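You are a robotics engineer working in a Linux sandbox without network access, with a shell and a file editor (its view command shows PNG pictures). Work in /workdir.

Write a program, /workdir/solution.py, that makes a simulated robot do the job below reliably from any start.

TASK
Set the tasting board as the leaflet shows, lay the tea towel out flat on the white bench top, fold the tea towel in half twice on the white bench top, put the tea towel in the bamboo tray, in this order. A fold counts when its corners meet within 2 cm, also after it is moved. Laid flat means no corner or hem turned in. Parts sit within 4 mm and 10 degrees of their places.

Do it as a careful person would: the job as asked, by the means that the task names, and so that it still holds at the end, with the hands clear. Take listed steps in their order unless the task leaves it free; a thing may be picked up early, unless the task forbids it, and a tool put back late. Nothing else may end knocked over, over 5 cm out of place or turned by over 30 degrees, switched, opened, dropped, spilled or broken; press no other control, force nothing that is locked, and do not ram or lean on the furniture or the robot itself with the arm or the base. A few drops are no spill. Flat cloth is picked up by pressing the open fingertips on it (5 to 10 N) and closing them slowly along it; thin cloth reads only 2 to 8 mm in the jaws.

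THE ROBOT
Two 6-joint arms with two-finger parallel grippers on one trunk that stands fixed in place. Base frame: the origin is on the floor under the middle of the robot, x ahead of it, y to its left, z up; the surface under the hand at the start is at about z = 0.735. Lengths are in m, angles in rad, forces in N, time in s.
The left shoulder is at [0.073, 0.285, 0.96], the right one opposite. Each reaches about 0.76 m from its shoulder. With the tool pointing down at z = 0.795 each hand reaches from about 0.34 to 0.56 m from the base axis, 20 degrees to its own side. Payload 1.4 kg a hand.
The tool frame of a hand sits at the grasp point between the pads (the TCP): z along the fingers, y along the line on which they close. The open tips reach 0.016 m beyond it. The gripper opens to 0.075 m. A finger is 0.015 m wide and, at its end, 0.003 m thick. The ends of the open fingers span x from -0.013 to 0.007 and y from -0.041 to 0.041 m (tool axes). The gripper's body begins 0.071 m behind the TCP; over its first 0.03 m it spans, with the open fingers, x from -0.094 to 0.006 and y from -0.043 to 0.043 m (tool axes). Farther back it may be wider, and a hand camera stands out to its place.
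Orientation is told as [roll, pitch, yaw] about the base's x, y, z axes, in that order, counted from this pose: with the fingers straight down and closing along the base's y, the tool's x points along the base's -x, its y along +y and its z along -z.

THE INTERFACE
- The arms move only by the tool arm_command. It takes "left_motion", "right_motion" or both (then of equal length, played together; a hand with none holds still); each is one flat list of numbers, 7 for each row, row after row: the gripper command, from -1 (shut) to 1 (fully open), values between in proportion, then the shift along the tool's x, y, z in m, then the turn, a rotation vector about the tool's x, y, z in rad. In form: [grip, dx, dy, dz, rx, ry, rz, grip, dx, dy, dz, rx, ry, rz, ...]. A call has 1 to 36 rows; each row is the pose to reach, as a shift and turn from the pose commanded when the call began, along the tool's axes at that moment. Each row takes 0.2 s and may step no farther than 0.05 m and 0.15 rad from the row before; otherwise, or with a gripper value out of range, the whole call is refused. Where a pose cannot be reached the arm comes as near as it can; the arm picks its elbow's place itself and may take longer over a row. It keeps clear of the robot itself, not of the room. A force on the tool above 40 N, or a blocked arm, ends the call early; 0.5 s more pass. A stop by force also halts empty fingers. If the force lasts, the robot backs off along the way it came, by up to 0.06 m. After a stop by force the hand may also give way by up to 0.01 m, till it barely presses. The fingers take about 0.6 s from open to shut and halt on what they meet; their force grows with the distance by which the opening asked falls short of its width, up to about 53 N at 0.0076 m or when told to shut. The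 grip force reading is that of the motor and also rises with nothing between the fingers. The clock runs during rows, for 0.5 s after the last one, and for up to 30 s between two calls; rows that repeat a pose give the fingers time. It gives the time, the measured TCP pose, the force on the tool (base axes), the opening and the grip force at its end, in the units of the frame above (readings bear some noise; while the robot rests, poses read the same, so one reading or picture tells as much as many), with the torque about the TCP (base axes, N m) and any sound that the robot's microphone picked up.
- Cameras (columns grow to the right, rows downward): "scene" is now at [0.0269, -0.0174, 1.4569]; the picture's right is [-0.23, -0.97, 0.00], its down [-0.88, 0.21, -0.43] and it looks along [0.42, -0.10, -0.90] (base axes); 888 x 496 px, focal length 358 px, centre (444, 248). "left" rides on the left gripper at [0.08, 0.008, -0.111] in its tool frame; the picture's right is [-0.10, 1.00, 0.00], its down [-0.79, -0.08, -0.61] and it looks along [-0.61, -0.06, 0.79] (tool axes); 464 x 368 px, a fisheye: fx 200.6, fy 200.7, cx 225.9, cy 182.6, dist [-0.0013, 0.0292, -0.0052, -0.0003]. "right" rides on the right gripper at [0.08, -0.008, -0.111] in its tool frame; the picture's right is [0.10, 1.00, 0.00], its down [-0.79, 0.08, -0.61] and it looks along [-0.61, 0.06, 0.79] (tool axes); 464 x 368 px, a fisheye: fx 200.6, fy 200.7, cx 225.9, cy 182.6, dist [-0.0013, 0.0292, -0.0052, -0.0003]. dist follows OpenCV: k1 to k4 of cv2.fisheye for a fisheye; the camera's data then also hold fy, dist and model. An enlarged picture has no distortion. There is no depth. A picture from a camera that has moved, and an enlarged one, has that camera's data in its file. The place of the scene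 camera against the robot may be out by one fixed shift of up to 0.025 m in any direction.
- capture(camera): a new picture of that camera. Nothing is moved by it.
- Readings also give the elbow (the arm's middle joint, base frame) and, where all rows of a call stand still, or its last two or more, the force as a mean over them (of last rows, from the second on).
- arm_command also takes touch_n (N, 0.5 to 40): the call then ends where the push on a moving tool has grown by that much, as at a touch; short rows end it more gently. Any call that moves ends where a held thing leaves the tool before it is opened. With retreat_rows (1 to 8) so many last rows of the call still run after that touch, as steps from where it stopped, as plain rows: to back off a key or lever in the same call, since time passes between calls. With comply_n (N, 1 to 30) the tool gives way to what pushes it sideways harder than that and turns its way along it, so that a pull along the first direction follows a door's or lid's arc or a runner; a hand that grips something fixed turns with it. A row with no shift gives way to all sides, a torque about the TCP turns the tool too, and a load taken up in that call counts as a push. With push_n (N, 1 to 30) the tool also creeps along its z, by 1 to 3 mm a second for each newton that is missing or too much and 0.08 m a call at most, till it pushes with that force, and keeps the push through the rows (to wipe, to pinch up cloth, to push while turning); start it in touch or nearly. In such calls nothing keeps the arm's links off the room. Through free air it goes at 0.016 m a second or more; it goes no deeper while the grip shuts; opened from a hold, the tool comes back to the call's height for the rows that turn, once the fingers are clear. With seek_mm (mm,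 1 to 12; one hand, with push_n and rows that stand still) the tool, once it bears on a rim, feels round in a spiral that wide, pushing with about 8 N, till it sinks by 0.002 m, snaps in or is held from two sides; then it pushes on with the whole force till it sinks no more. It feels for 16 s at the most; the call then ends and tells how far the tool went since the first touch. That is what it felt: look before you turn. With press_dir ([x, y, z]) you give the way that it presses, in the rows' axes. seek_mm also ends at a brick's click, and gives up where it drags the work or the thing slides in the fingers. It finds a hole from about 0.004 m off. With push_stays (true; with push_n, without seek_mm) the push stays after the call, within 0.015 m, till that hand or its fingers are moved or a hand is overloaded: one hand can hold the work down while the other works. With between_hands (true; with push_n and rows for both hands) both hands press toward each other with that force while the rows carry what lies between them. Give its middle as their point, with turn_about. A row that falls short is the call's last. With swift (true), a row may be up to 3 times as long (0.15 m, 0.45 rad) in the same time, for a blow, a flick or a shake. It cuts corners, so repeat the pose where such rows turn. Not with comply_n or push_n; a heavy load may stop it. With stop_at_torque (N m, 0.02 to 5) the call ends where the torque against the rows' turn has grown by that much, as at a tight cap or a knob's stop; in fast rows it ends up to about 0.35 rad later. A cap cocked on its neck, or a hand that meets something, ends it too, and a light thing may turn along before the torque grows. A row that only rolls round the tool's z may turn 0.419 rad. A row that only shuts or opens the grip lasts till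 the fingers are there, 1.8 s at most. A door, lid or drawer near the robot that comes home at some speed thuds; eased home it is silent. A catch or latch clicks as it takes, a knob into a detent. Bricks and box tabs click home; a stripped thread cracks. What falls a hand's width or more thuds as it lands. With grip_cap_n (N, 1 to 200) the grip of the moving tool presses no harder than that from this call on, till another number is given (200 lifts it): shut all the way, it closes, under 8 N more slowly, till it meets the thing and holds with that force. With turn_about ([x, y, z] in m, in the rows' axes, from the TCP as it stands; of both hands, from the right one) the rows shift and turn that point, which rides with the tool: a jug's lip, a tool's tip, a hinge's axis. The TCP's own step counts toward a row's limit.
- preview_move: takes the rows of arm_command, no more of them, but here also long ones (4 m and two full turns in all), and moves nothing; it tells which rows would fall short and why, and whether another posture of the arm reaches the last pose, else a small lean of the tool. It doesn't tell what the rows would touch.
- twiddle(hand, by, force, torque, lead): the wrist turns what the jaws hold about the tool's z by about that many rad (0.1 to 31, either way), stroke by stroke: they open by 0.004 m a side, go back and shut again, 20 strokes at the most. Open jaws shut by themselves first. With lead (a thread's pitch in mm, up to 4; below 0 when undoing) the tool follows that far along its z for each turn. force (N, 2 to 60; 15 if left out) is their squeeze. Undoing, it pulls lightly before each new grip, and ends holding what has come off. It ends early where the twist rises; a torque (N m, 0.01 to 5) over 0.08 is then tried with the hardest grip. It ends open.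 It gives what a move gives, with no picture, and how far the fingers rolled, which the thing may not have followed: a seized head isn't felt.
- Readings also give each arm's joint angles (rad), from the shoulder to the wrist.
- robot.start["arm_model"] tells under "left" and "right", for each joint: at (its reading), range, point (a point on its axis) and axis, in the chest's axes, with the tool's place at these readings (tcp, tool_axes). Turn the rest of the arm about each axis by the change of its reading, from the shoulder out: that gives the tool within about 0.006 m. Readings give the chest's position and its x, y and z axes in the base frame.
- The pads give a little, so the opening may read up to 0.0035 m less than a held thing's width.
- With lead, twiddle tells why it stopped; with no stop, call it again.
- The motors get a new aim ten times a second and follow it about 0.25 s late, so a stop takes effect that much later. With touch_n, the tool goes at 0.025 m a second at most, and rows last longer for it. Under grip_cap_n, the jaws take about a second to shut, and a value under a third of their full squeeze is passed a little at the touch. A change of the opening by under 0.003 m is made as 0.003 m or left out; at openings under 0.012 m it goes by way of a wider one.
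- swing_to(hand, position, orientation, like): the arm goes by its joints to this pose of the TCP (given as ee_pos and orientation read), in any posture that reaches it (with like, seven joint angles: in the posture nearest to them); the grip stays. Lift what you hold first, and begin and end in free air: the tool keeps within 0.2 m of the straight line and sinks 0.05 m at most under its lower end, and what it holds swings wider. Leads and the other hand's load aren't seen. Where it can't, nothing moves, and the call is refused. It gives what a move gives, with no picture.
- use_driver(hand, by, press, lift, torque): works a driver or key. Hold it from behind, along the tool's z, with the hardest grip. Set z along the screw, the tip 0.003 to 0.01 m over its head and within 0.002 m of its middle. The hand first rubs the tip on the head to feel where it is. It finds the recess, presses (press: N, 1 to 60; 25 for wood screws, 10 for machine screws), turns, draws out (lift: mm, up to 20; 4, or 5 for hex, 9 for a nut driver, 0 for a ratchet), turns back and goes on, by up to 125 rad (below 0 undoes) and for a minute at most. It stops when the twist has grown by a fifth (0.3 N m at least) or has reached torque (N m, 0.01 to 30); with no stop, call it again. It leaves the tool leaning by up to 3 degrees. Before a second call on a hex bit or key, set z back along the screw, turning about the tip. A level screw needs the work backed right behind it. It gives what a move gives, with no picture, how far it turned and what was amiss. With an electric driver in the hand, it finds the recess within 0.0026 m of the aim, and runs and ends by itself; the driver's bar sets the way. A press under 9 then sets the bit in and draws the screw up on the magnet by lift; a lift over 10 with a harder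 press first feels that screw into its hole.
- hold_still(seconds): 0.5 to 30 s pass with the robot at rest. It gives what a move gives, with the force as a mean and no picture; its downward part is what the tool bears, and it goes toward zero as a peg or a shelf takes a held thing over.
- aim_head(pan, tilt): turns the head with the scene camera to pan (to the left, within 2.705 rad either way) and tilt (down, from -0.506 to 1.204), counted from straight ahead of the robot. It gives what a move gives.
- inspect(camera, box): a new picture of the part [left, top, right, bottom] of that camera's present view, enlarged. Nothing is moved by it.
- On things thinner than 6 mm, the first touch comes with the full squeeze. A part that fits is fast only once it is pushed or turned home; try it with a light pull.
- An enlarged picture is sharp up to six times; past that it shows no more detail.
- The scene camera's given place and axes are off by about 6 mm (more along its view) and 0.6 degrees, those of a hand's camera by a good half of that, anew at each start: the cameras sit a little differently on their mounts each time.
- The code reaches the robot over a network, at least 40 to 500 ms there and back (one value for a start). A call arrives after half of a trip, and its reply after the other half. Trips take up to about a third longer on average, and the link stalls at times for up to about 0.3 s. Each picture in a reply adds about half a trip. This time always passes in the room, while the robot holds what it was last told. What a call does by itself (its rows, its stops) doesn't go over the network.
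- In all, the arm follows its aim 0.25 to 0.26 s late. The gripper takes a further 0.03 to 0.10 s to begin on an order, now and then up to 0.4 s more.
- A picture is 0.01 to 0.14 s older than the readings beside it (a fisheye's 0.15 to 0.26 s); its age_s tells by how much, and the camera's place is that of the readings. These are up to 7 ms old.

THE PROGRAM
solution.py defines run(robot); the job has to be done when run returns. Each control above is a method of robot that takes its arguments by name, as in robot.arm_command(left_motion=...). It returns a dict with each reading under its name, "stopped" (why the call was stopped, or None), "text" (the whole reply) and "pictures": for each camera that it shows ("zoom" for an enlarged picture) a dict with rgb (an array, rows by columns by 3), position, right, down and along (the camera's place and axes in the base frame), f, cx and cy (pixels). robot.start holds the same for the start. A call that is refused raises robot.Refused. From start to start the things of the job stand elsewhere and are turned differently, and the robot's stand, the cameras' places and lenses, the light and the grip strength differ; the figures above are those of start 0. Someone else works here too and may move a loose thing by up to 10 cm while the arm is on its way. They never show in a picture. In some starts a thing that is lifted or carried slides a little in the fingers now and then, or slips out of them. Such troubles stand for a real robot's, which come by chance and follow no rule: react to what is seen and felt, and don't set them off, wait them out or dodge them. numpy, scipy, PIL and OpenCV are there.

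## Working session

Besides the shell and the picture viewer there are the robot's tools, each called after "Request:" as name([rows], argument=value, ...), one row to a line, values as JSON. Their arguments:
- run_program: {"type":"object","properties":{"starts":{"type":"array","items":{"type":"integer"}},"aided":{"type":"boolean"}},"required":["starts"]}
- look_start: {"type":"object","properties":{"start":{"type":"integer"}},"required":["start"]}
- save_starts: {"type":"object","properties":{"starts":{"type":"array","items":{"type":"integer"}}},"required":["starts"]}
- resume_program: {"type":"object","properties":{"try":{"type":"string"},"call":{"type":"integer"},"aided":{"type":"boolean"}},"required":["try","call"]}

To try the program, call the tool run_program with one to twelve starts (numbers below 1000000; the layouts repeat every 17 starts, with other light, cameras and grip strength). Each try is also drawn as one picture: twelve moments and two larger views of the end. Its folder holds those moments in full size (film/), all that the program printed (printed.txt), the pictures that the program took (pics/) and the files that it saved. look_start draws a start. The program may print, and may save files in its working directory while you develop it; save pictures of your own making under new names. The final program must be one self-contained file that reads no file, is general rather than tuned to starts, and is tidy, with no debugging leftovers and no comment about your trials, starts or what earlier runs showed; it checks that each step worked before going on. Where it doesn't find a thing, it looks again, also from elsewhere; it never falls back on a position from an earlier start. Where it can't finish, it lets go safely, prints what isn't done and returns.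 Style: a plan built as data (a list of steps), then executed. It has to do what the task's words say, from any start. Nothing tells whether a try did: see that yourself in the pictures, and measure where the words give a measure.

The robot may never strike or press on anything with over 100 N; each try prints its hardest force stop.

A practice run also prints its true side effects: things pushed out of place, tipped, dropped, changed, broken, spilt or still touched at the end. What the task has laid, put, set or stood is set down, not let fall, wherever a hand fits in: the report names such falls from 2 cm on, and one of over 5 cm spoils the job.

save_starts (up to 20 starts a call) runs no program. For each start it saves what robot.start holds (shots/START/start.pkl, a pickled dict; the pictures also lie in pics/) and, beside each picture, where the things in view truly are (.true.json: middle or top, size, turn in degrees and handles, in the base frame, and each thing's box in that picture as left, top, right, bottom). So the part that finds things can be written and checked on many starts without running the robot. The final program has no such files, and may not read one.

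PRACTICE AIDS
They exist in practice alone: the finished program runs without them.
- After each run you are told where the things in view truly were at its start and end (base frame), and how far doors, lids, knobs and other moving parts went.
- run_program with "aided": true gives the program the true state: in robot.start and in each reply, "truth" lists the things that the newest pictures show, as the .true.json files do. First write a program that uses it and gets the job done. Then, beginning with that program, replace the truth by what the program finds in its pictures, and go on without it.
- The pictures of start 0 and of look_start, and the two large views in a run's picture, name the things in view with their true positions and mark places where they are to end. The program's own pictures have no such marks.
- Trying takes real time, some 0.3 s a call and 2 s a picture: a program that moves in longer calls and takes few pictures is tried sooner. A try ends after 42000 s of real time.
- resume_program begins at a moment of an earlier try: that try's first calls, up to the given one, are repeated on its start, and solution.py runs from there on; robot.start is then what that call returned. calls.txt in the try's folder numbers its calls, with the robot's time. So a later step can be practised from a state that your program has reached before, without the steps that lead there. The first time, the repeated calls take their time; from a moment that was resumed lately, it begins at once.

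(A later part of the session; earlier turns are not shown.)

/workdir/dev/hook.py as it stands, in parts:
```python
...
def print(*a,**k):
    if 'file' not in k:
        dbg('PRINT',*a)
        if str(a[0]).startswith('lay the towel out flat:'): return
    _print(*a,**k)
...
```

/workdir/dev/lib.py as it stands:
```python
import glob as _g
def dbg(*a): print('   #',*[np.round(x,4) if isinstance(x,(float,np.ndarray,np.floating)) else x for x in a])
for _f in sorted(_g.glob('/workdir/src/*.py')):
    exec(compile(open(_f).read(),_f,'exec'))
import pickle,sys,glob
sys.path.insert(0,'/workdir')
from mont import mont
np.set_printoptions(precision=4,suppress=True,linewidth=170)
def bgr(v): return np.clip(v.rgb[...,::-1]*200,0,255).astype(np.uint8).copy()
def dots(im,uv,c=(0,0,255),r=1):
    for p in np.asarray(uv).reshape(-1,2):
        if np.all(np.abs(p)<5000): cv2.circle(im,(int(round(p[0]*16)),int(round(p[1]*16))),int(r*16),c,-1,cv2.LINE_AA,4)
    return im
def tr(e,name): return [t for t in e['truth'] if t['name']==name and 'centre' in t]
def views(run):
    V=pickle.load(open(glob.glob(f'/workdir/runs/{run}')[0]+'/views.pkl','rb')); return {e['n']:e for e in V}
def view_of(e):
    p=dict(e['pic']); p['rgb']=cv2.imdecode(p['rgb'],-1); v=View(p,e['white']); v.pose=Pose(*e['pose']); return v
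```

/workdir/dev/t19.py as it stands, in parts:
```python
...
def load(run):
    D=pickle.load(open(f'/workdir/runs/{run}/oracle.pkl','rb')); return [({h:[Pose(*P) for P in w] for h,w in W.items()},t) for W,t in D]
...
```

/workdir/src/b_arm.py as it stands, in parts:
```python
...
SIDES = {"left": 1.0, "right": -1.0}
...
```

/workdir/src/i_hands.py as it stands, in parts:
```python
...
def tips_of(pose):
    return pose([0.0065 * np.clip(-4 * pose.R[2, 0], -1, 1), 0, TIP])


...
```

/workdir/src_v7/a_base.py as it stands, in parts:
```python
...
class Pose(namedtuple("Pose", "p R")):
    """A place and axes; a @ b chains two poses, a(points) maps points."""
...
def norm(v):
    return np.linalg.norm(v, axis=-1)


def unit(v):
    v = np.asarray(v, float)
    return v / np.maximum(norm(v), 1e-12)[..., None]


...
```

View /workdir/pics/a.png

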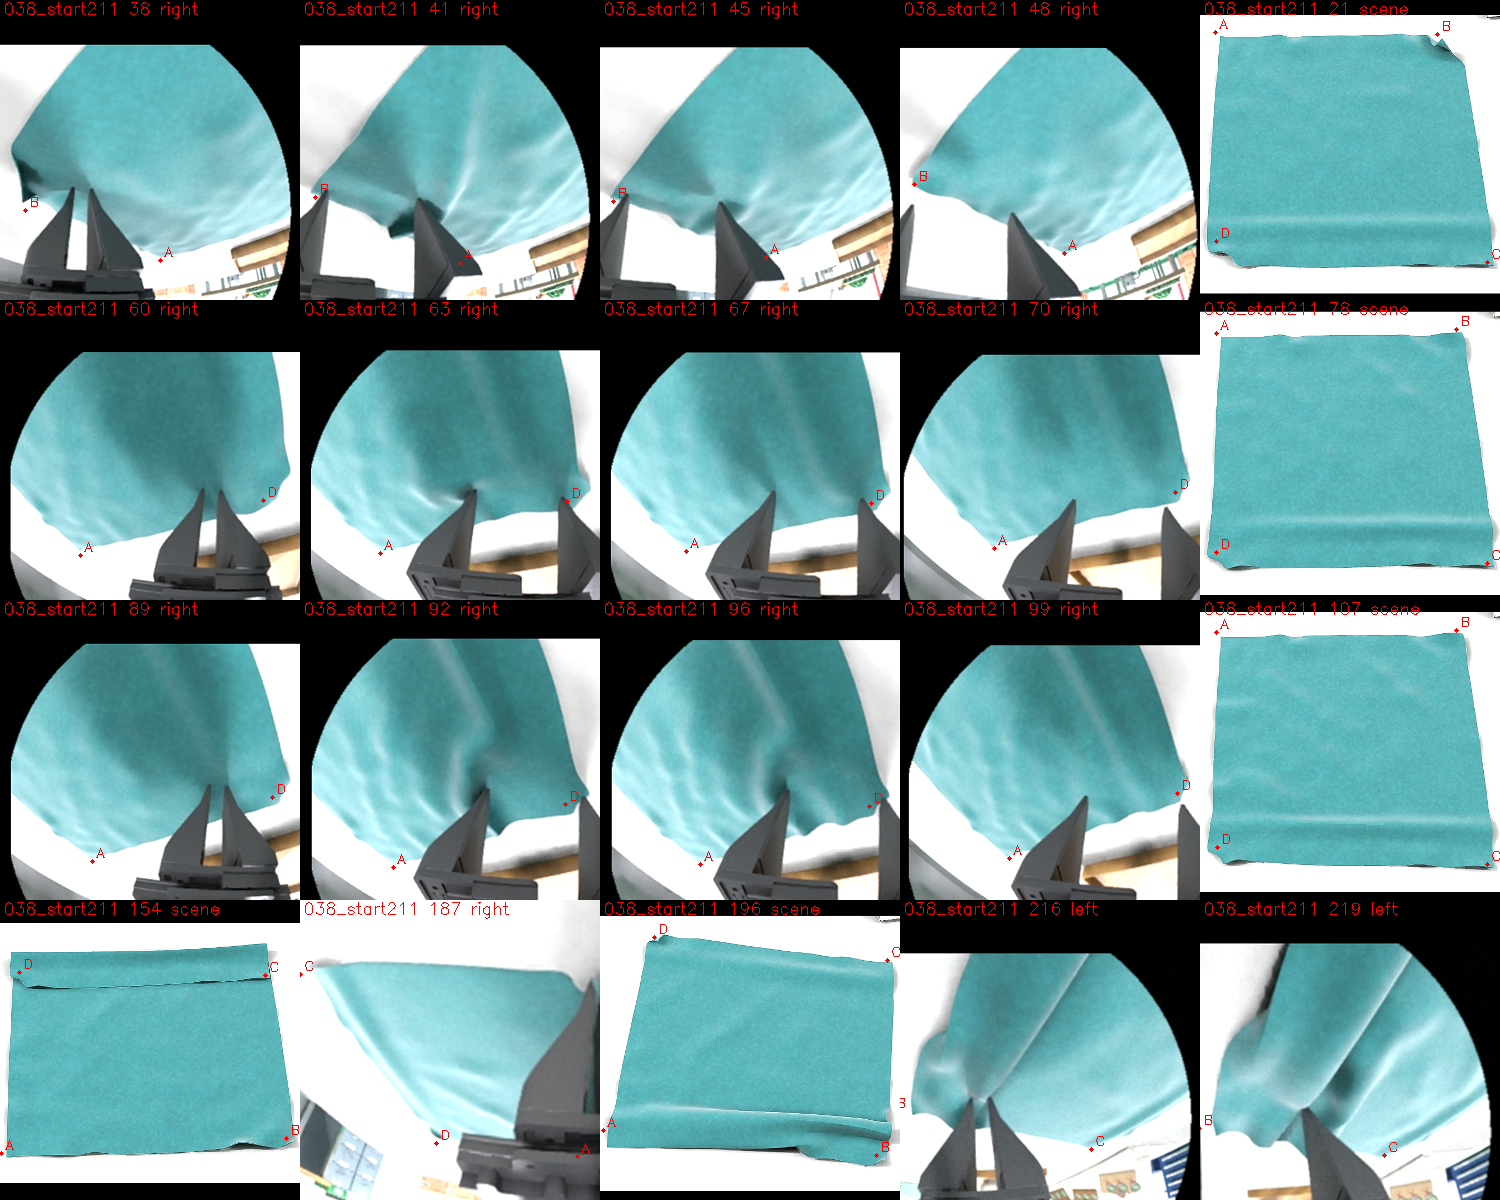

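```bash
cd /workdir/dev; cat > t47.py <<'E'
from t16 import *
import rr
for run in sys.argv[1:]:
    M=pickle.load(open(f'/workdir/runs/{run}/marks.pkl','rb')); K={c['n']:c for c in pickle.load(open(f'/workdir/runs/{run}/calls.pkl','rb'))}
    for i,m in enumerate(M):
        if m['tag']!='down' or M[i+1]['tag']!='opened' or m['open']<0.7: continue
        o=M[i+1]; pr=[x for x in M[:i] if x['tag']=='pressed'][-1]; la=[x for x in M[:i] if x['tag']=='laid'][-1]
        kd=K[max(k for k in K if k<=m['n'])]; ko=K[max(k for k in K if k<=o['n'])]; s=''
        for h in SIDES:
            T=Pose(*m['tools'][h]); O=Pose(*o['tools'][h]); out=unit((O.p-T.p)[:2]); sg=np.sign(T.R[:2,1]@out)
            if abs(out[0])<0.93: break
            d=norm(m['C'][:,:2]-T.p[:2]); near=d.argmin(); far=min((near+1)%4,(near+3)%4,key=lambda k:abs(m['C'][k,1]-T.p[1]))
            s+=f" |{h[0]} outer up {np.degrees(sg*T.R[2,1]):4.1f} {np.degrees(sg*O.R[2,1]):4.1f} z {tips_of(T)[2]*1e3-735:3.1f} {tips_of(O)[2]*1e3-735:3.1f} F {kd['st'][h+'_contact_force'][2]:4.1f} {ko['st'][h+'_contact_force'][2]:4.1f} near {(o['C'][near]-m['C'][near])[:2]@out*1e3:3.0f} far {(o['C'][far]-m['C'][far])[:2]@out*1e3:3.0f} len {norm(o['C'][near]-o['C'][far])*1e3:3.0f}"
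        else: print(run[-3:],m['n'],o['open'],s)
E
python3 t47.py 038_start211 037_start211 037_start213 037_start216 037_start206 037_start210 037_start217 037_start205 037_start214 037_start220 | cut -c1-190; grep "cloth seen" ../runs/038_start211/dbg.txt | sed -n '20,45p' | cut -c1-120
```

```text
211 187 0.89  |l outer up -1.4 -2.5 z 0.8 1.5 F  5.9  7.3 near  52 far  -1 len 250 |r outer up -1.3 -2.4 z 1.2 1.6 F  5.8  5.1 near  55 far  43 len 248
211 526 0.97  |l outer up -0.1 -2.1 z 1.1 1.8 F  5.9  6.9 near  50 far  13 len 270 |r outer up -0.1 -3.1 z 0.6 2.2 F  6.8  7.0 near  48 far  11 len 275
211 638 0.84  |l outer up  2.2  1.3 z 1.8 0.6 F  7.7  5.4 near  47 far  53 len 233 |r outer up  0.3 -1.2 z 3.0 2.0 F  9.2  7.8 near  33 far -12 len 182
211 751 0.92  |l outer up  0.2 -2.2 z 1.6 2.3 F  6.9  9.4 near  48 far  10 len 265 |r outer up -0.0 -3.4 z 1.5 2.8 F  7.3  6.8 near  44 far   5 len 249
211 825 0.97  |l outer up -0.3 -2.9 z 1.5 2.6 F  7.3  8.5 near  49 far   6 len 267 |r outer up  0.1 -2.6 z 0.6 1.2 F  6.7  6.9 near  45 far   5 len 266
211 899 0.94  |l outer up -0.1 -2.6 z 1.8 2.6 F  7.8  7.9 near  48 far  11 len 265 |r outer up -0.7 -3.6 z 1.9 2.6 F  8.3  7.9 near  48 far   3 len 287
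211 973 0.76  |l outer up  1.6  1.1 z 3.7 1.9 F  8.0  5.3 near  47 far  35 len 233 |r outer up  1.5  0.1 z 2.7 2.4 F  8.9  7.0 near  23 far   6 len 234
211 1086 0.77  |l outer up -0.4 -1.9 z 5.3 2.6 F  9.3  8.7 near  44 far  42 len 203 |r outer up -0.3 -3.5 z 1.0 2.5 F  7.6  8.2 near  44 far  45 len 218
211 1352 0.88  |l outer up  1.3 -0.3 z 1.9 1.5 F  5.6  7.6 near  32 far  -3 len 280 |r outer up  0.8 -0.6 z 6.0 1.5 F 10.9  7.0 near  30 far  -1 len 246
211 1426 0.93  |l outer up -0.2 -1.3 z 1.5 1.5 F  7.3  7.0 near  50 far   9 len 264 |r outer up -0.5 -4.2 z 2.7 3.2 F  9.6  8.8 near  43 far   4 len 226
211 1500 0.88  |l outer up -0.0 -3.0 z 2.1 1.2 F  6.8  6.5 near   1 far   2 len 196 |r outer up  0.1 -2.9 z 1.3 2.0 F  8.1  8.2 near  42 far   1 len 262
211 1574 0.96  |l outer up -0.6 -4.9 z 1.4 3.3 F  5.8  5.0 near  39 far   4 len 268 |r outer up -0.4 -5.5 z 0.8 2.9 F  6.9  4.7 near  58 far  22 len 262
211 1648 0.96  |l outer up  0.2 -1.8 z 2.2 2.1 F  7.1  7.2 near  50 far   9 len 266 |r outer up -0.3 -2.8 z 4.1 2.6 F 10.3  6.4 near  46 far   5 len 263
211 1722 0.93  |l outer up  0.3 -1.2 z 1.3 1.5 F  7.6  7.2 near  49 far   9 len 265 |r outer up -0.1 -3.0 z 1.6 2.3 F  8.4  5.9 near  45 far   6 len 233
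211 1796 0.93  |l outer up  0.1 -1.6 z 0.9 1.1 F  7.5  6.8 near  47 far   1 len 293 |r outer up  0.2 -6.5 z 1.7 1.6 F  8.3  4.0 near  10 far   1 len 234
213 677 0.98  |l outer up -1.0 -3.2 z 1.8 1.7 F  6.3  6.4 near  48 far  10 len 263 |r outer up -0.5 -1.4 z 1.6 -0.5 F  8.9  7.6 near  57 far  22 len 292
213 821 0.99  |l outer up -0.7 -3.6 z 10.6 5.9 F 11.7  9.1 near  45 far   9 len 281 |r outer up  0.5 -2.0 z 1.9 3.1 F  8.0  9.1 near  50 far   8 len 295
213 895 1.0  |l outer up -1.1 -3.4 z 9.9 5.0 F 10.4  8.9 near  48 far   6 len 282 |r outer up -0.3 -2.6 z 2.4 3.5 F  7.8  7.7 near  51 far   9 len 295
213 969 0.95  |l outer up -0.7 -3.8 z 2.3 0.1 F  7.5  3.5 near   7 far   4 len 223 |r outer up -0.0 -1.3 z 1.7 0.3 F  8.7  6.6 near  59 far  19 len 296
216 545 0.94  |l outer up  0.4 -1.6 z 0.6 0.9 F  5.8  8.1 near  50 far   8 len 298 |r outer up -0.3 -3.0 z 1.3 2.4 F  6.5  7.8 near  45 far   0 len 260
216 631 0.92  |l outer up -0.1 -2.4 z 1.8 1.9 F  6.1  7.6 near  49 far   9 len 265 |r outer up -0.6 -3.3 z 9.5 5.5 F 13.4  9.3 near  46 far  19 len 264
216 747 0.94  |l outer up -0.1 -1.9 z 0.5 0.8 F  7.0  8.3 near  49 far  14 len 268 |r outer up  0.2 -2.8 z 2.1 2.6 F  7.7  7.0 near  45 far   3 len 260
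216 1188 0.97  |l outer up  1.0  0.1 z 2.0 1.6 F  8.9  7.0 near  49 far  26 len 289 |r outer up -0.5 -1.1 z 5.3 6.9 F  7.5  8.4 near  56 far   3 len 259
206 1020 0.97  |l outer up -0.8 -2.6 z 0.6 -1.7 F  6.2  6.3 near  50 far  12 len 278 |r outer up -0.5 -3.6 z 1.4 2.5 F  7.2  8.0 near  45 far   4 len 286
210 1167 0.95  |l outer up  0.2 -2.6 z 2.0 3.0 F  7.0  7.3 near  45 far   5 len 285 |r outer up -0.4 -3.2 z 1.0 2.5 F  6.5  7.1 near  47 far   4 len 292
210 1241 0.9  |l outer up -0.6 -2.8 z 1.2 2.4 F  8.2  8.5 near  48 far  15 len 290 |r outer up -0.8 -3.6 z 2.0 4.0 F  6.8  7.9 near  47 far  47 len 237
217 490 0.98  |l outer up  0.2 -2.2 z 1.9 3.5 F  6.6  9.7 near  47 far  10 len 260 |r outer up -0.2 -2.6 z 0.9 2.5 F  6.6  8.3 near  60 far   1 len 293
217 564 0.95  |l outer up -0.1 -1.8 z 2.2 3.0 F  7.9  7.6 near  49 far  12 len 293 |r outer up  0.1 -2.5 z 1.8 3.7 F  8.6  7.7 near  45 far   7 len 266
205 580 0.95  |l outer up -0.4 -2.2 z 2.3 3.7 F  9.7  9.5 near  50 far   4 len 288 |r outer up -0.2 -1.5 z 1.1 2.2 F  7.9  6.8 near  56 far   7 len 275
205 654 0.96  |l outer up -0.3 -1.6 z 1.5 2.1 F  8.1  9.0 near  51 far  -1 len 286 |r outer up -0.0 -2.4 z 0.2 2.2 F  7.4  7.1 near  49 far   6 len 268
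205 809 0.99  |l outer up -0.6 -2.5 z 2.3 3.5 F  8.3 10.9 near  47 far   1 len 286 |r outer up  0.0 -2.7 z 0.2 2.6 F  6.9  7.8 near  52 far   3 len 287
205 898 1.0  |l outer up -0.3 -2.0 z 1.6 2.1 F  6.9  7.5 near  51 far   9 len 293 |r outer up  0.0 -2.5 z 1.3 2.9 F  8.6  7.5 near  47 far   5 len 292
205 1602 0.95  |l outer up -0.4 -2.2 z 0.8 2.4 F  6.6 10.1 near  54 far   2 len 268 |r outer up -0.1 -3.0 z 0.5 3.7 F  7.8  6.7 near  46 far  22 len 274
214 705 0.99  |l outer up  0.3 -1.6 z 1.4 2.5 F  8.4  8.3 near  48 far  10 len 291 |r outer up -0.4 -2.8 z 4.2 4.1 F  8.6  8.3 near  48 far   7 len 296
214 988 0.9  |l outer up -0.3 -3.5 z 1.1 2.8 F  8.2  9.4 near  46 far   7 len 279 |r outer up -0.5 -2.9 z 1.4 2.4 F  6.0  8.1 near  47 far  43 len 239
214 1062 0.95  |l outer up -0.6 -3.9 z 1.7 3.9 F  9.8  9.6 near  43 far   4 len 261 |r outer up -0.4 -2.0 z -0.1 1.4 F  6.1  7.5 near  64 far   0 len 287
214 1361 0.97  |l outer up -0.2 -4.1 z 1.1 3.4 F  9.0 11.0 near  43 far   0 len 263 |r outer up -0.0 -2.0 z 1.2 1.6 F  5.8  7.5 near  52 far   4 len 276
214 1444 0.85  |l outer up  0.0 -4.2 z 1.5 4.5 F  9.7 11.3 near  40 far   9 len 259 |r outer up -0.3 -0.8 z -3.0 -4.8 F  5.1  6.1 near  59 far  59 len 226
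214 1646 0.92  |l outer up -0.3 -3.9 z 1.8 4.3 F 10.1  9.5 near  44 far   1 len 260 |r outer up -0.2 -2.5 z 3.7 3.3 F 10.3  9.6 near  49 far   2 len 274
214 1723 0.93  |l outer up -0.2 -2.3 z 3.2 1.1 F 13.3  8.3 near  48 far  44 len 246 |r outer up  0.0 -2.5 z 3.9 3.8 F  9.9  8.9 near  49 far  11 len 274
220 413 0.86  |l outer up -0.8 -4.3 z 1.3 0.2 F  5.6  4.4 near   0 far   1 len 186 |r outer up -0.1 -2.6 z 0.2 1.4 F  6.9  6.7 near  45 far  -0 len 285
220 487 0.97  |l outer up  0.0 -2.7 z 3.7 3.7 F  9.2  7.4 near  47 far   4 len 264 |r outer up  0.1 -2.5 z 2.7 3.7 F  8.4  8.6 near  47 far   3 len 292
220 568 0.94  |l outer up -0.4 -1.8 z -0.1 -1.1 F  6.3  6.7 near  52 far   6 len 278 |r outer up  0.1 -2.1 z 0.4 1.7 F  7.1  7.9 near  49 far   7 len 286
220 642 0.97  |l outer up  0.1 -1.7 z -0.1 -0.5 F  5.1  6.7 near  51 far   6 len 269 |r outer up -0.3 -2.9 z 5.6 4.4 F  8.9  8.2 near  48 far   2 len 295
220 716 0.93  |l outer up -0.6 -2.4 z -0.2 -0.3 F  6.7  5.4 near  48 far  12 len 243 |r outer up  0.1 -2.1 z 0.7 1.5 F  7.0  6.6 near  46 far  12 len 282
220 790 0.93  |l outer up -0.5 -3.3 z 2.6 2.6 F  7.7  5.5 near  43 far   4 len 252 |r outer up  0.0 -2.1 z 0.3 1.3 F  8.4  7.2 near  47 far   8 len 264
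220 864 0.9  |l outer up -0.6 -3.2 z 4.1 3.4 F  7.5  8.7 near  45 far   6 len 245 |r outer up -0.4 -3.2 z 5.6 4.8 F  9.8  7.7 near  43 far   8 len 275
220 938 0.93  |l outer up  0.0 -2.1 z 0.7 -0.2 F  7.1  6.8 near  48 far   9 len 251 |r outer up -0.3 -3.0 z 5.4 4.2 F 11.0  8.4 near  50 far   4 len 292
220 1012 0.91  |l outer up  0.1 -2.1 z 0.6 0.0 F  5.7  8.1 near  50 far   8 len 246 |r outer up  0.1 -2.3 z 1.5 2.1 F  7.7  7.9 near  47 far   7 len 281
220 1092 0.91  |l outer up -0.5 -1.8 z -0.1 -0.5 F  5.6  6.7 near  53 far  10 len 259 |r outer up -0.5 -2.6 z 2.3 2.8 F  7.5  7.6 near  45 far   4 len 258
220 1166 0.85  |l outer up -1.0 -5.4 z 2.3 0.8 F  7.4  4.2 near  -4 far   1 len 168 |r outer up  0.1 -1.9 z 0.8 1.4 F  5.1  7.8 near  47 far   5 len 278
220 1427 0.94  |l outer up -0.5 -3.2 z 4.1 3.3 F  7.7  7.3 near  45 far   4 len 292 |r outer up -0.0 -2.1 z 1.3 1.8 F  6.8  8.6 near  47 far   6 len 280
220 1501 0.98  |l outer up  0.2 -1.2 z -0.1 0.0 F  5.2  4.9 near  53 far   7 len 282 |r outer up -0.4 -2.7 z 6.2 3.6 F  9.0  8.7 near  52 far   4 len 290
220 1575 0.93  |l outer up -0.5 -1.7 z 0.1 -0.2 F  5.8  6.2 near  54 far   7 len 286 |r outer up -0.0 -2.4 z 1.0 1.7 F  7.7  7.1 near  49 far   8 len 278
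220 1649 0.92  |l outer up -0.1 -2.1 z 1.3 1.4 F  5.1  8.1 near  50 far   6 len 286 |r outer up -0.3 -2.6 z 1.1 1.5 F  7.3  7.9 near  48 far   4 len 275
 135  838.7 cloth seen right [-1.649 -0.325  0.128] [ 0.067 -0.394 -0.343] 0.7398
 158  882.8 cloth seen left [5.973 0.714 5.848] [ 0.352  0.333 -0.173] 0.786
 160  884.3 cloth seen right [4.149 0.254 3.328] [-0.165 -0.305 -0.217] 0.8687
 164  888.7 cloth seen left [ 0.591  1.21  -0.091] [ 0.129 -0.29   0.349] 0.8069
 167  892.4 cloth seen left [-3.694 -1.157  0.69 ] [ 0.234 -1.561  1.241] 0.7295
 170  895.7 cloth seen right [ 0.202 -1.553  0.73 ] [ 0.041 -0.084  0.058] 0.7636
 173  899.4 cloth seen right [-1.847  0.747  0.399] [ 0.042 -0.981 -0.683] 0.7762
 200  948.6 cloth seen left [-2.78  -7.663 -1.005] [-0.952  0.057 -0.389] 0.7232
 204  953.0 cloth seen left [-5.045 -5.594 -4.33 ] [-0.199  0.886 -2.365] 0.8393
 207  956.4 cloth seen left [-9.604  4.314  2.066] [-0.091  0.085 -0.846] 0.7888
 210  959.7 cloth seen left [-3.049  4.044  1.094] [-0.082 -0.184  0.122] 0.7722
 213  963.6 cloth seen left [0.058 2.467 0.315] [-0.243 -0.121  0.009] 0.6957
 216  966.7 cloth seen left [ 0.364  5.317 -0.473] [ 0.023  1.355 -1.103] 0.7244
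 231  988.1 cloth seen left [ 21.691 -11.11   -4.891] [2.016 0.74  0.848] 0.6265
 235  992.7 cloth seen left [-2.609 -0.959  0.887] [-0.188  0.044 -0.343] 0.4516
 238  995.9 cloth seen left [-5.699  3.933 -0.036] [ 0.331 -0.306  0.135] 0.4833
 241  999.4 cloth seen left [-0.681  2.887 -0.331] [0.241 0.363 1.386] 0.5275
 244 1002.5 cloth seen left [-4.393  1.72  -0.312] [-0.275 -0.649  0.727] 0.5117
 259 1026.9 cloth seen right [ 3.791  9.068 -1.82 ] [-0.076  0.152 -0.58 ] 0.75
 263 1031.5 cloth seen right [ 2.812  4.507 -1.955] [ 0.398 -0.741 -2.088] 0.6667
 266 1034.9 cloth seen right [ 1.196  1.459 -1.69 ] [ 0.252 -0.519 -0.319] 0.6864
 269 1038.0 cloth seen right [-1.519 -8.232 -0.731] [0.73  0.991 0.605] 0.6341
```

```bash
cd /workdir; ls; wc -l src/*.py; cat dev/variants.py; cat dev/x2.py
```

```text
dev
mont.py
pics
runs
shots
solution.py
src
src_v2
src_v3
src_v4
src_v5
src_v6
src_v7
start0
   113 src/a_base.py
   299 src/b_arm.py
   267 src/c_view.py
   106 src/d_space.py
   117 src/d_things.py
   182 src/e_find.py
   223 src/f_world.py
   285 src/g_tea.py
   166 src/h_cloth.py
   297 src/i_hands.py
   270 src/j_towel.py
   215 src/k_folds.py
    76 src/z_plan.py
  2616 total
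V['limit']=6000
import os
START=int(os.getcwd().rsplit('start',1)[1].split('_')[0]) if 'start' in os.getcwd() else 0
RUN=int(os.path.basename(os.getcwd())[:3]) if 'start' in os.getcwd() else 0
V=dict(beyond=0.008,skim=0.05,hold=1.0,openings=(0.048,0.041),neat=0.025,insets=(0.012,0.02),under=0.045,hover=0.004,over=0.048,folds=[],f1={},f2={},tea=True,skip=0,stop=99,limit=7000,redo=1)
VARIANTS={}
exec(open('/workdir/dev/variants.py').read())
V.update(VARIANTS.get(START,{})); V.update(VARIANTS.get(('run',RUN),{}))
class TimeUp(Exception): pass
_look=look_at_towel
def look_at_towel(job,layers=1):
    c=_look(job,layers)
    if 'start' in os.getcwd() and _time.time()-_S['t0']>V['limit']: raise TimeUp
    return c
def report(name,ok):
    t=_towel()
    if t:
        C=np.array(t['own_corners']); d=(np.sort(norm(C[:,None]-C)[np.triu_indices(4,1)])*1000).round().astype(int)
        txt=f"{name[:9]} {'' if ok else 'FAILED'} {t.get('lies_open')} {d[:2] if d[-1]>200 else d[-3:]} t={_time.time()-_S['t0']:.0f}"
        print(txt) if name in('spread','fold_once','fold_again','check_tray') else dbg('PRINT',txt)
def main(robot):
    job=Job(robot); dbg('V',START,V); number=0; redo=V['redo']; names=[s.name for s in PLAN]
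    while number<len(PLAN) and number<=V['stop']:
        step=PLAN[number]
        if step.action is place_part and not V['tea'] or 0<number<V['skip']: number+=1; continue
        dbg('STEP',step.name)
        if V['skip'] and number:
            job.place=choose_place(job); job.folds=[np.array(f,float) for f in V['folds']]; V['skip']=0
            for hand in SIDES: tune(job,hand)
        try: ok=carry_out(job,step)
        except TimeUp: print('time up in',step.name); break
        if number>5: report(step.action.__name__,ok)
        if ok or step.action is place_part: number+=1
        elif step.redo and redo: redo-=1; number=names.index(step.redo)
        else: break
```

```bash
cd /workdir; cat src/i_hands.py
```

```text
# ---------------------------------------------------------------- holding cloth

LAYER = 0.0018  # what a pinched layer reads in the jaws
BACK = 0.006  # how far a pinch goes back inward as it is set down
SLIP = 1.15  # how much farther the fingers turn than the towel that they press on
HOLDING_BALLS = hand_balls(0.02)

# A place to pinch: the spot between the open fingertips, the way from the inner finger to the outer one, the opening,
# what a turn from the best way costs, how much farther inward the hand stands when it is shut, and the angle by which
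# the outer finger is the lower one.
Nip = namedtuple("Nip", "spot way opening cost slide dip", defaults=(0.0, 0.0, 0.0))
Pinch = namedtuple("Pinch", "ease nip tool")


def tips_at(point, R):
    """The tool's pose with the lowest edge of its fingertips at a point."""
    return Pose(np.asarray(point, float) - tips_of(Pose(np.zeros(3), R)), R)


def tips_of(pose):
    return pose([0.0065 * np.clip(-4 * pose.R[2, 0], -1, 1), 0, TIP])


def when_shut(nip, tool):
    return tool.shifted(at(-nip.slide * nip.way, 0))


def pinch_options(job, room, hand, nips):
    """The ways for a hand to pinch at one of these nips, the best first."""
    balls, options = hand_balls(nips[0].opening), []
    for nip, half, lean in itertools.product(nips, (0, np.pi), (*LEANS, 0.72, 0.8)):
        yaw = wrap(bearing(nip.way) + np.pi / 2 + half)
        tool = tips_at(at(nip.spot, BENCH_Z + 0.001), rot(at(nip.dip * across(nip.way), 0)) @ tool_axes(yaw, lean))
        reach = min(job.rig.slack(hand, tool), job.rig.slack(hand, when_shut(nip, tool)) if nip.slide else np.inf)
        reach = min(reach, job.rig.slack(hand, tool.shifted(0.05 * UP)) + 0.15) / 0.6 if reach > 0 else 0.0
        clear = room.gap(tool, balls) / 0.012 if reach > 0 else 0.0
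        if clear > 0.1:
            cost = 0.4 * lean ** 2 + nip.cost + 0.12 * abs(wrap(yaw - facing_out(hand, nip.spot)))
            cost += sum(0.3 for who, tried in job.failed
                        if who == hand and norm(tried.p - tool.p) < 0.015 and norm(rotvec(tried.R.T @ tool.R)) < 0.2)
            options.append(Pinch(min(reach, clear, 1.0) - cost, nip, tool))
    return sorted(options, key=lambda option: -option.ease)


def plan_pinches(job, nips, tray_open=False):
    """The best pinches among these nips (by hand) that leave the arms room for each other; None if there are none."""
    if not all(nips.values()):
        return None
    room, balls = Room(job.blocks(tray_open=tray_open)), hand_balls(0.05)
    options = [pinch_options(job, room, hand, each)[:24] for hand, each in nips.items()]
    best = (-np.inf, None)
    for choice in sorted(itertools.product(*options), key=lambda pinches: -sum(each.ease for each in pinches)):
        ease, pinches = sum(each.ease for each in choice), dict(zip(nips, choice))
        if ease <= best[0]:
            break
        gap = 1.0 if len(choice) == 1 else min(
            arms_gap({hand: each.tool for hand, each in pinches.items()}, balls),
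            arms_gap({hand: when_shut(each.nip, each.tool) for hand, each in pinches.items()}, HOLDING_BALLS))
        if gap > 0.004:
            best = max(best, (ease - 30 * max(0.03 - gap, 0), pinches), key=lambda option: option[0])
    return best[1]


def ease_of(pinches):
    return min(each.ease for each in pinches.values()) if pinches else -9.0


def can_pinch(job, pinches):
    """Whether the robot would bring the hands to these pinches and let them press."""
    return job.rig.can_go({hand: job.way_to(hand, each.tool) + [each.tool.shifted(by * UP) for by in (0.04, 0.0, -0.02)]
                           for hand, each in pinches.items()})


def checked_pinches(job, nips):
    """The best pinches among these nips that the robot would make; None if there are none."""
    for _ in range(4):
        pinches = plan_pinches(job, nips)
        if not pinches or can_pinch(job, pinches):
            return pinches
        alone = [hand for hand, each in pinches.items() if not can_pinch(job, {hand: each})]
        job.failed += [(hand, pinches[hand].tool) for hand in alone or pinches]
    return None


def sight_cloth(job, hand, cloth, spot, shift):
    """Sets a hand right by the towel's outline round a spot, as both cameras see it; a flat towel also tells its tilt."""
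    reach, tilt = (0.32, 0.01) if job.folds or cloth.area > 0.7 * TOWEL_SIDE ** 2 else (0.08, 0.004)
    view, edge, known = job.hand_view(hand), cloth.edge_near(spot, reach), upright(at(spot, cloth.chart.z))
    hidden = job.finger_mask(hand, view) + opened((view.light < 0.3) & ~is_cloth(view), 2)
    fit = fit_pose([view], lambda eye, _: [edge], known, [*shift, tilt, tilt, 0.015], [0.014, 0.009, 0.005, 0.003],
                   [hidden], near=0.002)
    dbg("cloth seen", hand, (fit.pose.p - known.p) * 1e3, np.degrees(rotvec(fit.pose.R)), fit.share)
    if fit.share > 0.45:
        job.rig.register(hand, [view], fit.pose, known)


def tune(job, hand):
    """Has a hand look at the tray or the board, unless it has been set right by one of them."""
    if hand in job.sighted:
        return
    slab = min((slab for slab in (job.tray, job.board) if slab), key=lambda s: norm((s.p - shoulder(hand))[:2]))
    yaw = facing_out(hand, slab.p)
    pose = Pose(at(slab.p[:2] - 0.06 * heading(yaw), 0.87), tool_axes(yaw, 0.1))
    job.come_to({hand: drawn_in(job.rig, hand, pose, 0.4)}, 0.05)
    view = job.hand_view(hand)
    if slab is job.tray:
        job.sight_tray(hand, view)
    else:
        job.sight_board(hand, view, job.on_board())


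def push_on(rig, ways, **options):
    """Moves hands through poses, going on where the robot stops because cloth has left the fingers."""
    for _ in range(4):
        try:
            return rig.move(ways, **options)
        except Stopped as stop:
            if "left the" not in str(stop):
                raise
        hand, way = next(iter(ways.items()))
        passed = np.argmin([norm(pose.p - rig.pose(hand).p) for pose in way])
        ways = {hand: way[min(passed + 1, len(way) - 1):] for hand, way in ways.items()}
        options["pace"] = np.min(options.get("pace", 0.03))
    raise Trouble("the cloth keeps catching on the fingers")


def sweep(rig, shifts, opening, rows):
    """Opens or shuts fingers that press on the cloth while the hands shift along it."""
    starts, done = {hand: (rig.reading(hand), rig.lead(hand), rig.opening[hand]) for hand in shifts}, 0
    for _ in range(4):
        try:
            return rig.play(rig.spaced({
                hand: [(rig.ahead(hand, pose.shifted(share * at(shifts[hand], 0)), lead), width + share * (opening - width))
                       for share in np.arange(done + 1, rows + 1) / rows] for hand, (pose, lead, width) in starts.items()}))
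        except Stopped as stop:
            if "left the" not in str(stop):
                raise
        share = min((rig.width(hand) - width) / (opening - width or 1.0) for hand, (_, _, width) in starts.items())
        done = int(np.clip(share * rows, done, rows - 1))
    raise Trouble("the cloth keeps catching on the fingers")


def press_on(job, cloth, pinches, force, within, layers=1):
    """Sets the fingertips down on the towel by eye, within so much of their spots, and presses."""
    rig = job.rig
    opening = max(each.nip.opening for each in pinches.values())
    job.come_to({hand: drawn_in(rig, hand, each.tool.shifted(0.035 * UP), 0.05) for hand, each in pinches.items()}, opening)
    for hand, each in pinches.items():
        sight_cloth(job, hand, cloth, each.nip.spot, [0.007, 0.007, 0.003])
    push_on(rig, {hand: [each.tool.shifted(0.018 * UP)] for hand, each in pinches.items()}, pace=0.012)
    for hand, each in pinches.items():
        spot, tool, bias = each.nip.spot, each.tool.shifted(0.001 * (layers - 1) * UP), np.zeros(3)
        for _ in range(3):
            for _ in range(4):
                rig.settle(hand, tool.shifted(bias + (0.006 + 0.002 * layers) * UP))
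                sight_cloth(job, hand, cloth, spot, [0.005, 0.005, 0.002])
                dbg("hover", hand, (rig.pose(hand).p - tool.p - bias) * 1e3)
                if norm((rig.pose(hand).p - tool.p - bias)[:2]) < within:
                    break
            rig.settle(hand, rig.pose(hand).at_height(tool.p[2]), sink=True, press=force)
            sunk = tool.p[2] - rig.pose(hand).p[2]
            if rig.state[hand + "_contact_force"][2] > 4:
                rig.offset[hand] = rig.offset[hand] + sunk * UP
            sight_cloth(job, hand, cloth, spot, [0.005, 0.005, 0.0005])
            miss = at(rig.pose(hand).p - tool.p, 0)
            dbg("pressed", hand, sunk * 1e3, (rig.pose(hand).p - tool.p) * 1e3, rig.state[hand + "_contact_force"])
            if abs(miss[:2] @ each.nip.way) < 1.2 * within and norm(miss) < 2 * within:
                break
            bias = bias - 0.5 * miss
    dbg("TRUE", "pressed")


def pinch(job, cloth, pinches, force, within, layers=1):
    """Presses the open fingertips on the towel, shuts them along it and lifts them a little."""
    rig = job.rig
    job.failed += [(hand, each.tool) for hand, each in pinches.items()]
    press_on(job, cloth, pinches, force, within, layers)
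    slides = {hand: each.nip.slide * each.nip.way for hand, each in pinches.items()}
    job.outer = {hand: np.sign(each.tool.R[:2, 1] @ each.nip.way) for hand, each in pinches.items() if each.nip.slide}
    sweep(rig, {hand: -slide for hand, slide in slides.items()}, 0.0, 12)
    rig.grip(pinches, 0.0, rows=2, grip_cap_n=200)
    dbg("TRUE", "shut")
    if min(rig.width(hand) for hand in pinches) < 0.35 * LAYER:
        sweep(rig, {hand: 1.2 * slide for hand, slide in slides.items()}, min(each.nip.opening for each in pinches.values()), 8)
        lift_off(job, pinches)
        raise Trouble("the fingers didn't catch the towel")
    haul(job, {hand: [rig.pose(hand).shifted(0.015 * UP)] for hand in pinches}, pace=0.008)
    dbg("TRUE", "lifted")
    del job.failed[-len(pinches):]


def haul(job, ways, **options):
    """Moves hands that hold the towel, and checks that they still do."""
    push_on(job.rig, ways, **options)
    if min(job.rig.width(hand) for hand in ways) < 0.35 * LAYER:
        raise Trouble("the fingers don't hold the towel")


HOLDING_TRIALS = sorted((abs(tilt) + 2 * abs(turn), tilt, turn)
                        for tilt in np.arange(-4, 12) * 0.12 for turn in np.arange(-5, 6) * 0.25)


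def holding_at(job, room, hand, point, R, limit=np.inf):
    """The strain and the pose of a hand with its fingertips at a point and axes as like R as the arm can have them."""
    axis, best = -at(across(heading(facing_out(hand, point))), 0), (limit, None)
    for cost, tilt, turn in HOLDING_TRIALS:
        if cost >= best[0]:
            break
        pose = tips_at(point, rot(axis * tilt) @ rot(UP * turn) @ R)
        cost += 3 * max(0.5 - job.rig.slack(hand, pose), 0)
        if cost < best[0]:
            low = (pose(HOLDING_BALLS[:, :3])[:, 2] - HOLDING_BALLS[:, 3])[HOLDING_BALLS[:, 2] < -0.04].min()
            cost += 150 * (max(0.012 - room.gap(pose, HOLDING_BALLS), 0) + max(BENCH_Z + 0.014 - low, 0))
            best = min(best, (cost, pose), key=lambda option: option[0])
    return best


def along(job, points, axes):
    """Ways (by hand) for fingertips that go through points, with axes like these."""
    room = Room(job.blocks(tray_open=True))
    return {hand: [holding_at(job, room, hand, point, axes[hand])[1] for point in points[hand]] for hand in points}


def release(job, slides, opening):
    """Opens the fingers as they slide on, and lifts them clear."""
    rig = job.rig
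    push_on(rig, {hand: [rig.pose(hand).shifted(at(slide, 0))] for hand, slide in slides.items()}, opening=opening, pace=0.008)
    rig.grip(slides, opening, rows=2)
    dbg("TRUE", "opened")
    lift_off(job, slides)


def lift_off(job, hands):
    rig, job.outer = job.rig, {}
    up = {hand: job.over(hand, rig.pose(hand), rig.pose(hand).p[2] + 0.05, 0.02) for hand in hands}
    push_on(rig, {hand: [up[hand], aside] for hand, aside in job.parted(up).items()}, pace=0.015)


def smooth_out(job, hands, opening, onward):
    """Undoes the pinches: presses them on the bench and opens the fingers as they stroke outward and draw the towel on."""
    rig = job.rig
    outward = {hand: job.outer[hand] * unit(rig.pose(hand).R[:2, 1]) for hand in hands}
    down = {hand: rig.pose(hand).shifted(at(-BACK * way, BENCH_Z + 0.001 - tips_of(rig.pose(hand))[2]))
            for hand, way in outward.items()}
    rig.move({hand: [pose] for hand, pose in down.items()}, pace=0.007, then_press=5.0)
    dbg("TRUE", "down", [job.hand_view(hand) and 0 for hand in outward])
    room, balls = Room(job.blocks(tray_open=True)), hand_balls(opening)
    shifts = {hand: np.linspace((opening / 2 + BACK + 0.004) * way + onward, 0, 12) for hand, way in outward.items()}
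    sweep(rig, {hand: next((by for by in each if room.gap(rig.pose(hand).shifted(at(by, 0)), balls) > 0.004), each[-1])
                for hand, each in shifts.items()}, opening, 8)
    dbg("TRUE", "opened")
    lift_off(job, outward)


def upper_side(pose):
    """The way from the lower finger of a tilted hand to the upper one."""
    return pose.R[:, 1] * np.clip(pose.R[2, 1] / 0.2, -1, 1)


def slip_out(job, hands, steps, opening):
    """Lifts the upper finger of tilted hands off the towel and draws the lower one out from under it, by these steps."""
    rig = job.rig
    push_on(rig, {hand: [rig.pose(hand).shifted(upper_side(rig.pose(hand)) * opening / 2)] for hand in hands},
            opening=opening, pace=0.004)
    rig.grip(hands, opening, rows=3)
    dbg("TRUE", "opened")
    poses = {hand: rig.pose(hand) for hand in hands}
    push_on(rig, along(job, {hand: tips_of(pose) + np.array(steps) for hand, pose in poses.items()},
                       {hand: pose.R for hand, pose in poses.items()}), pace=0.01)
    dbg("TRUE", "out")
    lift_off(job, hands)


def slide_towel(job, cloth, layers, moves):
    """Presses the open fingertips on the towel's middle and slides it by the easiest of these turns and goals."""
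    rig, room, balls, box = job.rig, Room(job.blocks(tray_open=True)), hand_balls(FULL_OPENING), cloth.box()
    middle, long = cloth.middle, np.argmax(sides_of(box))
    if cloth.depth_at(middle) < 0.03:
        middle = cloth.inset(middle, min(0.03, 0.9 * cloth.depth.max()))
    nips = [Nip(middle, heading(bearing(box[long - 3] - box[long]) + angle), FULL_OPENING, 0.3 * abs(angle))
            for angle in np.arange(-1, 3) * np.pi / 4]
    options = []
    for hand in SIDES:
        for each, (turn, goal) in itertools.product(pinch_options(job, room, hand, nips), moves):
            way = [upright(at(middle + share * (goal - cloth.middle), 0), share * SLIP * turn) @ each.tool.shifted(at(-middle, 0))
                   for share in (0.25, 0.5, 0.75, 1.0)]
            ease = min(min(rig.slack(hand, pose) / 0.6, room.gap(pose, balls) / 0.012) for pose in way)
            options.append((min(ease, 1.0) + each.ease if ease > 0 else -np.inf, hand, each, way, turn))
    ease, hand, each, way, turn = max(options, key=lambda option: option[0], default=[-np.inf] * 5)
    if ease == -np.inf:
        raise Trouble("the towel's middle is out of reach")
    dbg("slide", hand, ease, turn, middle, way[-1].p, tool_yaw(each.tool))
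    press_on(job, cloth, {hand: each}, 7.0, 0.012, layers)
    push_on(rig, {hand: [pose.at_height(rig.pose(hand).p[2]) for pose in way]}, pace=0.01, turn=0.08, press=7.0)
    dbg("TRUE", "slid", rig.state[hand + "_contact_force"])
    lift_off(job, [hand])
    job.folds = [heading(bearing(way) + turn) for way in job.folds]
```

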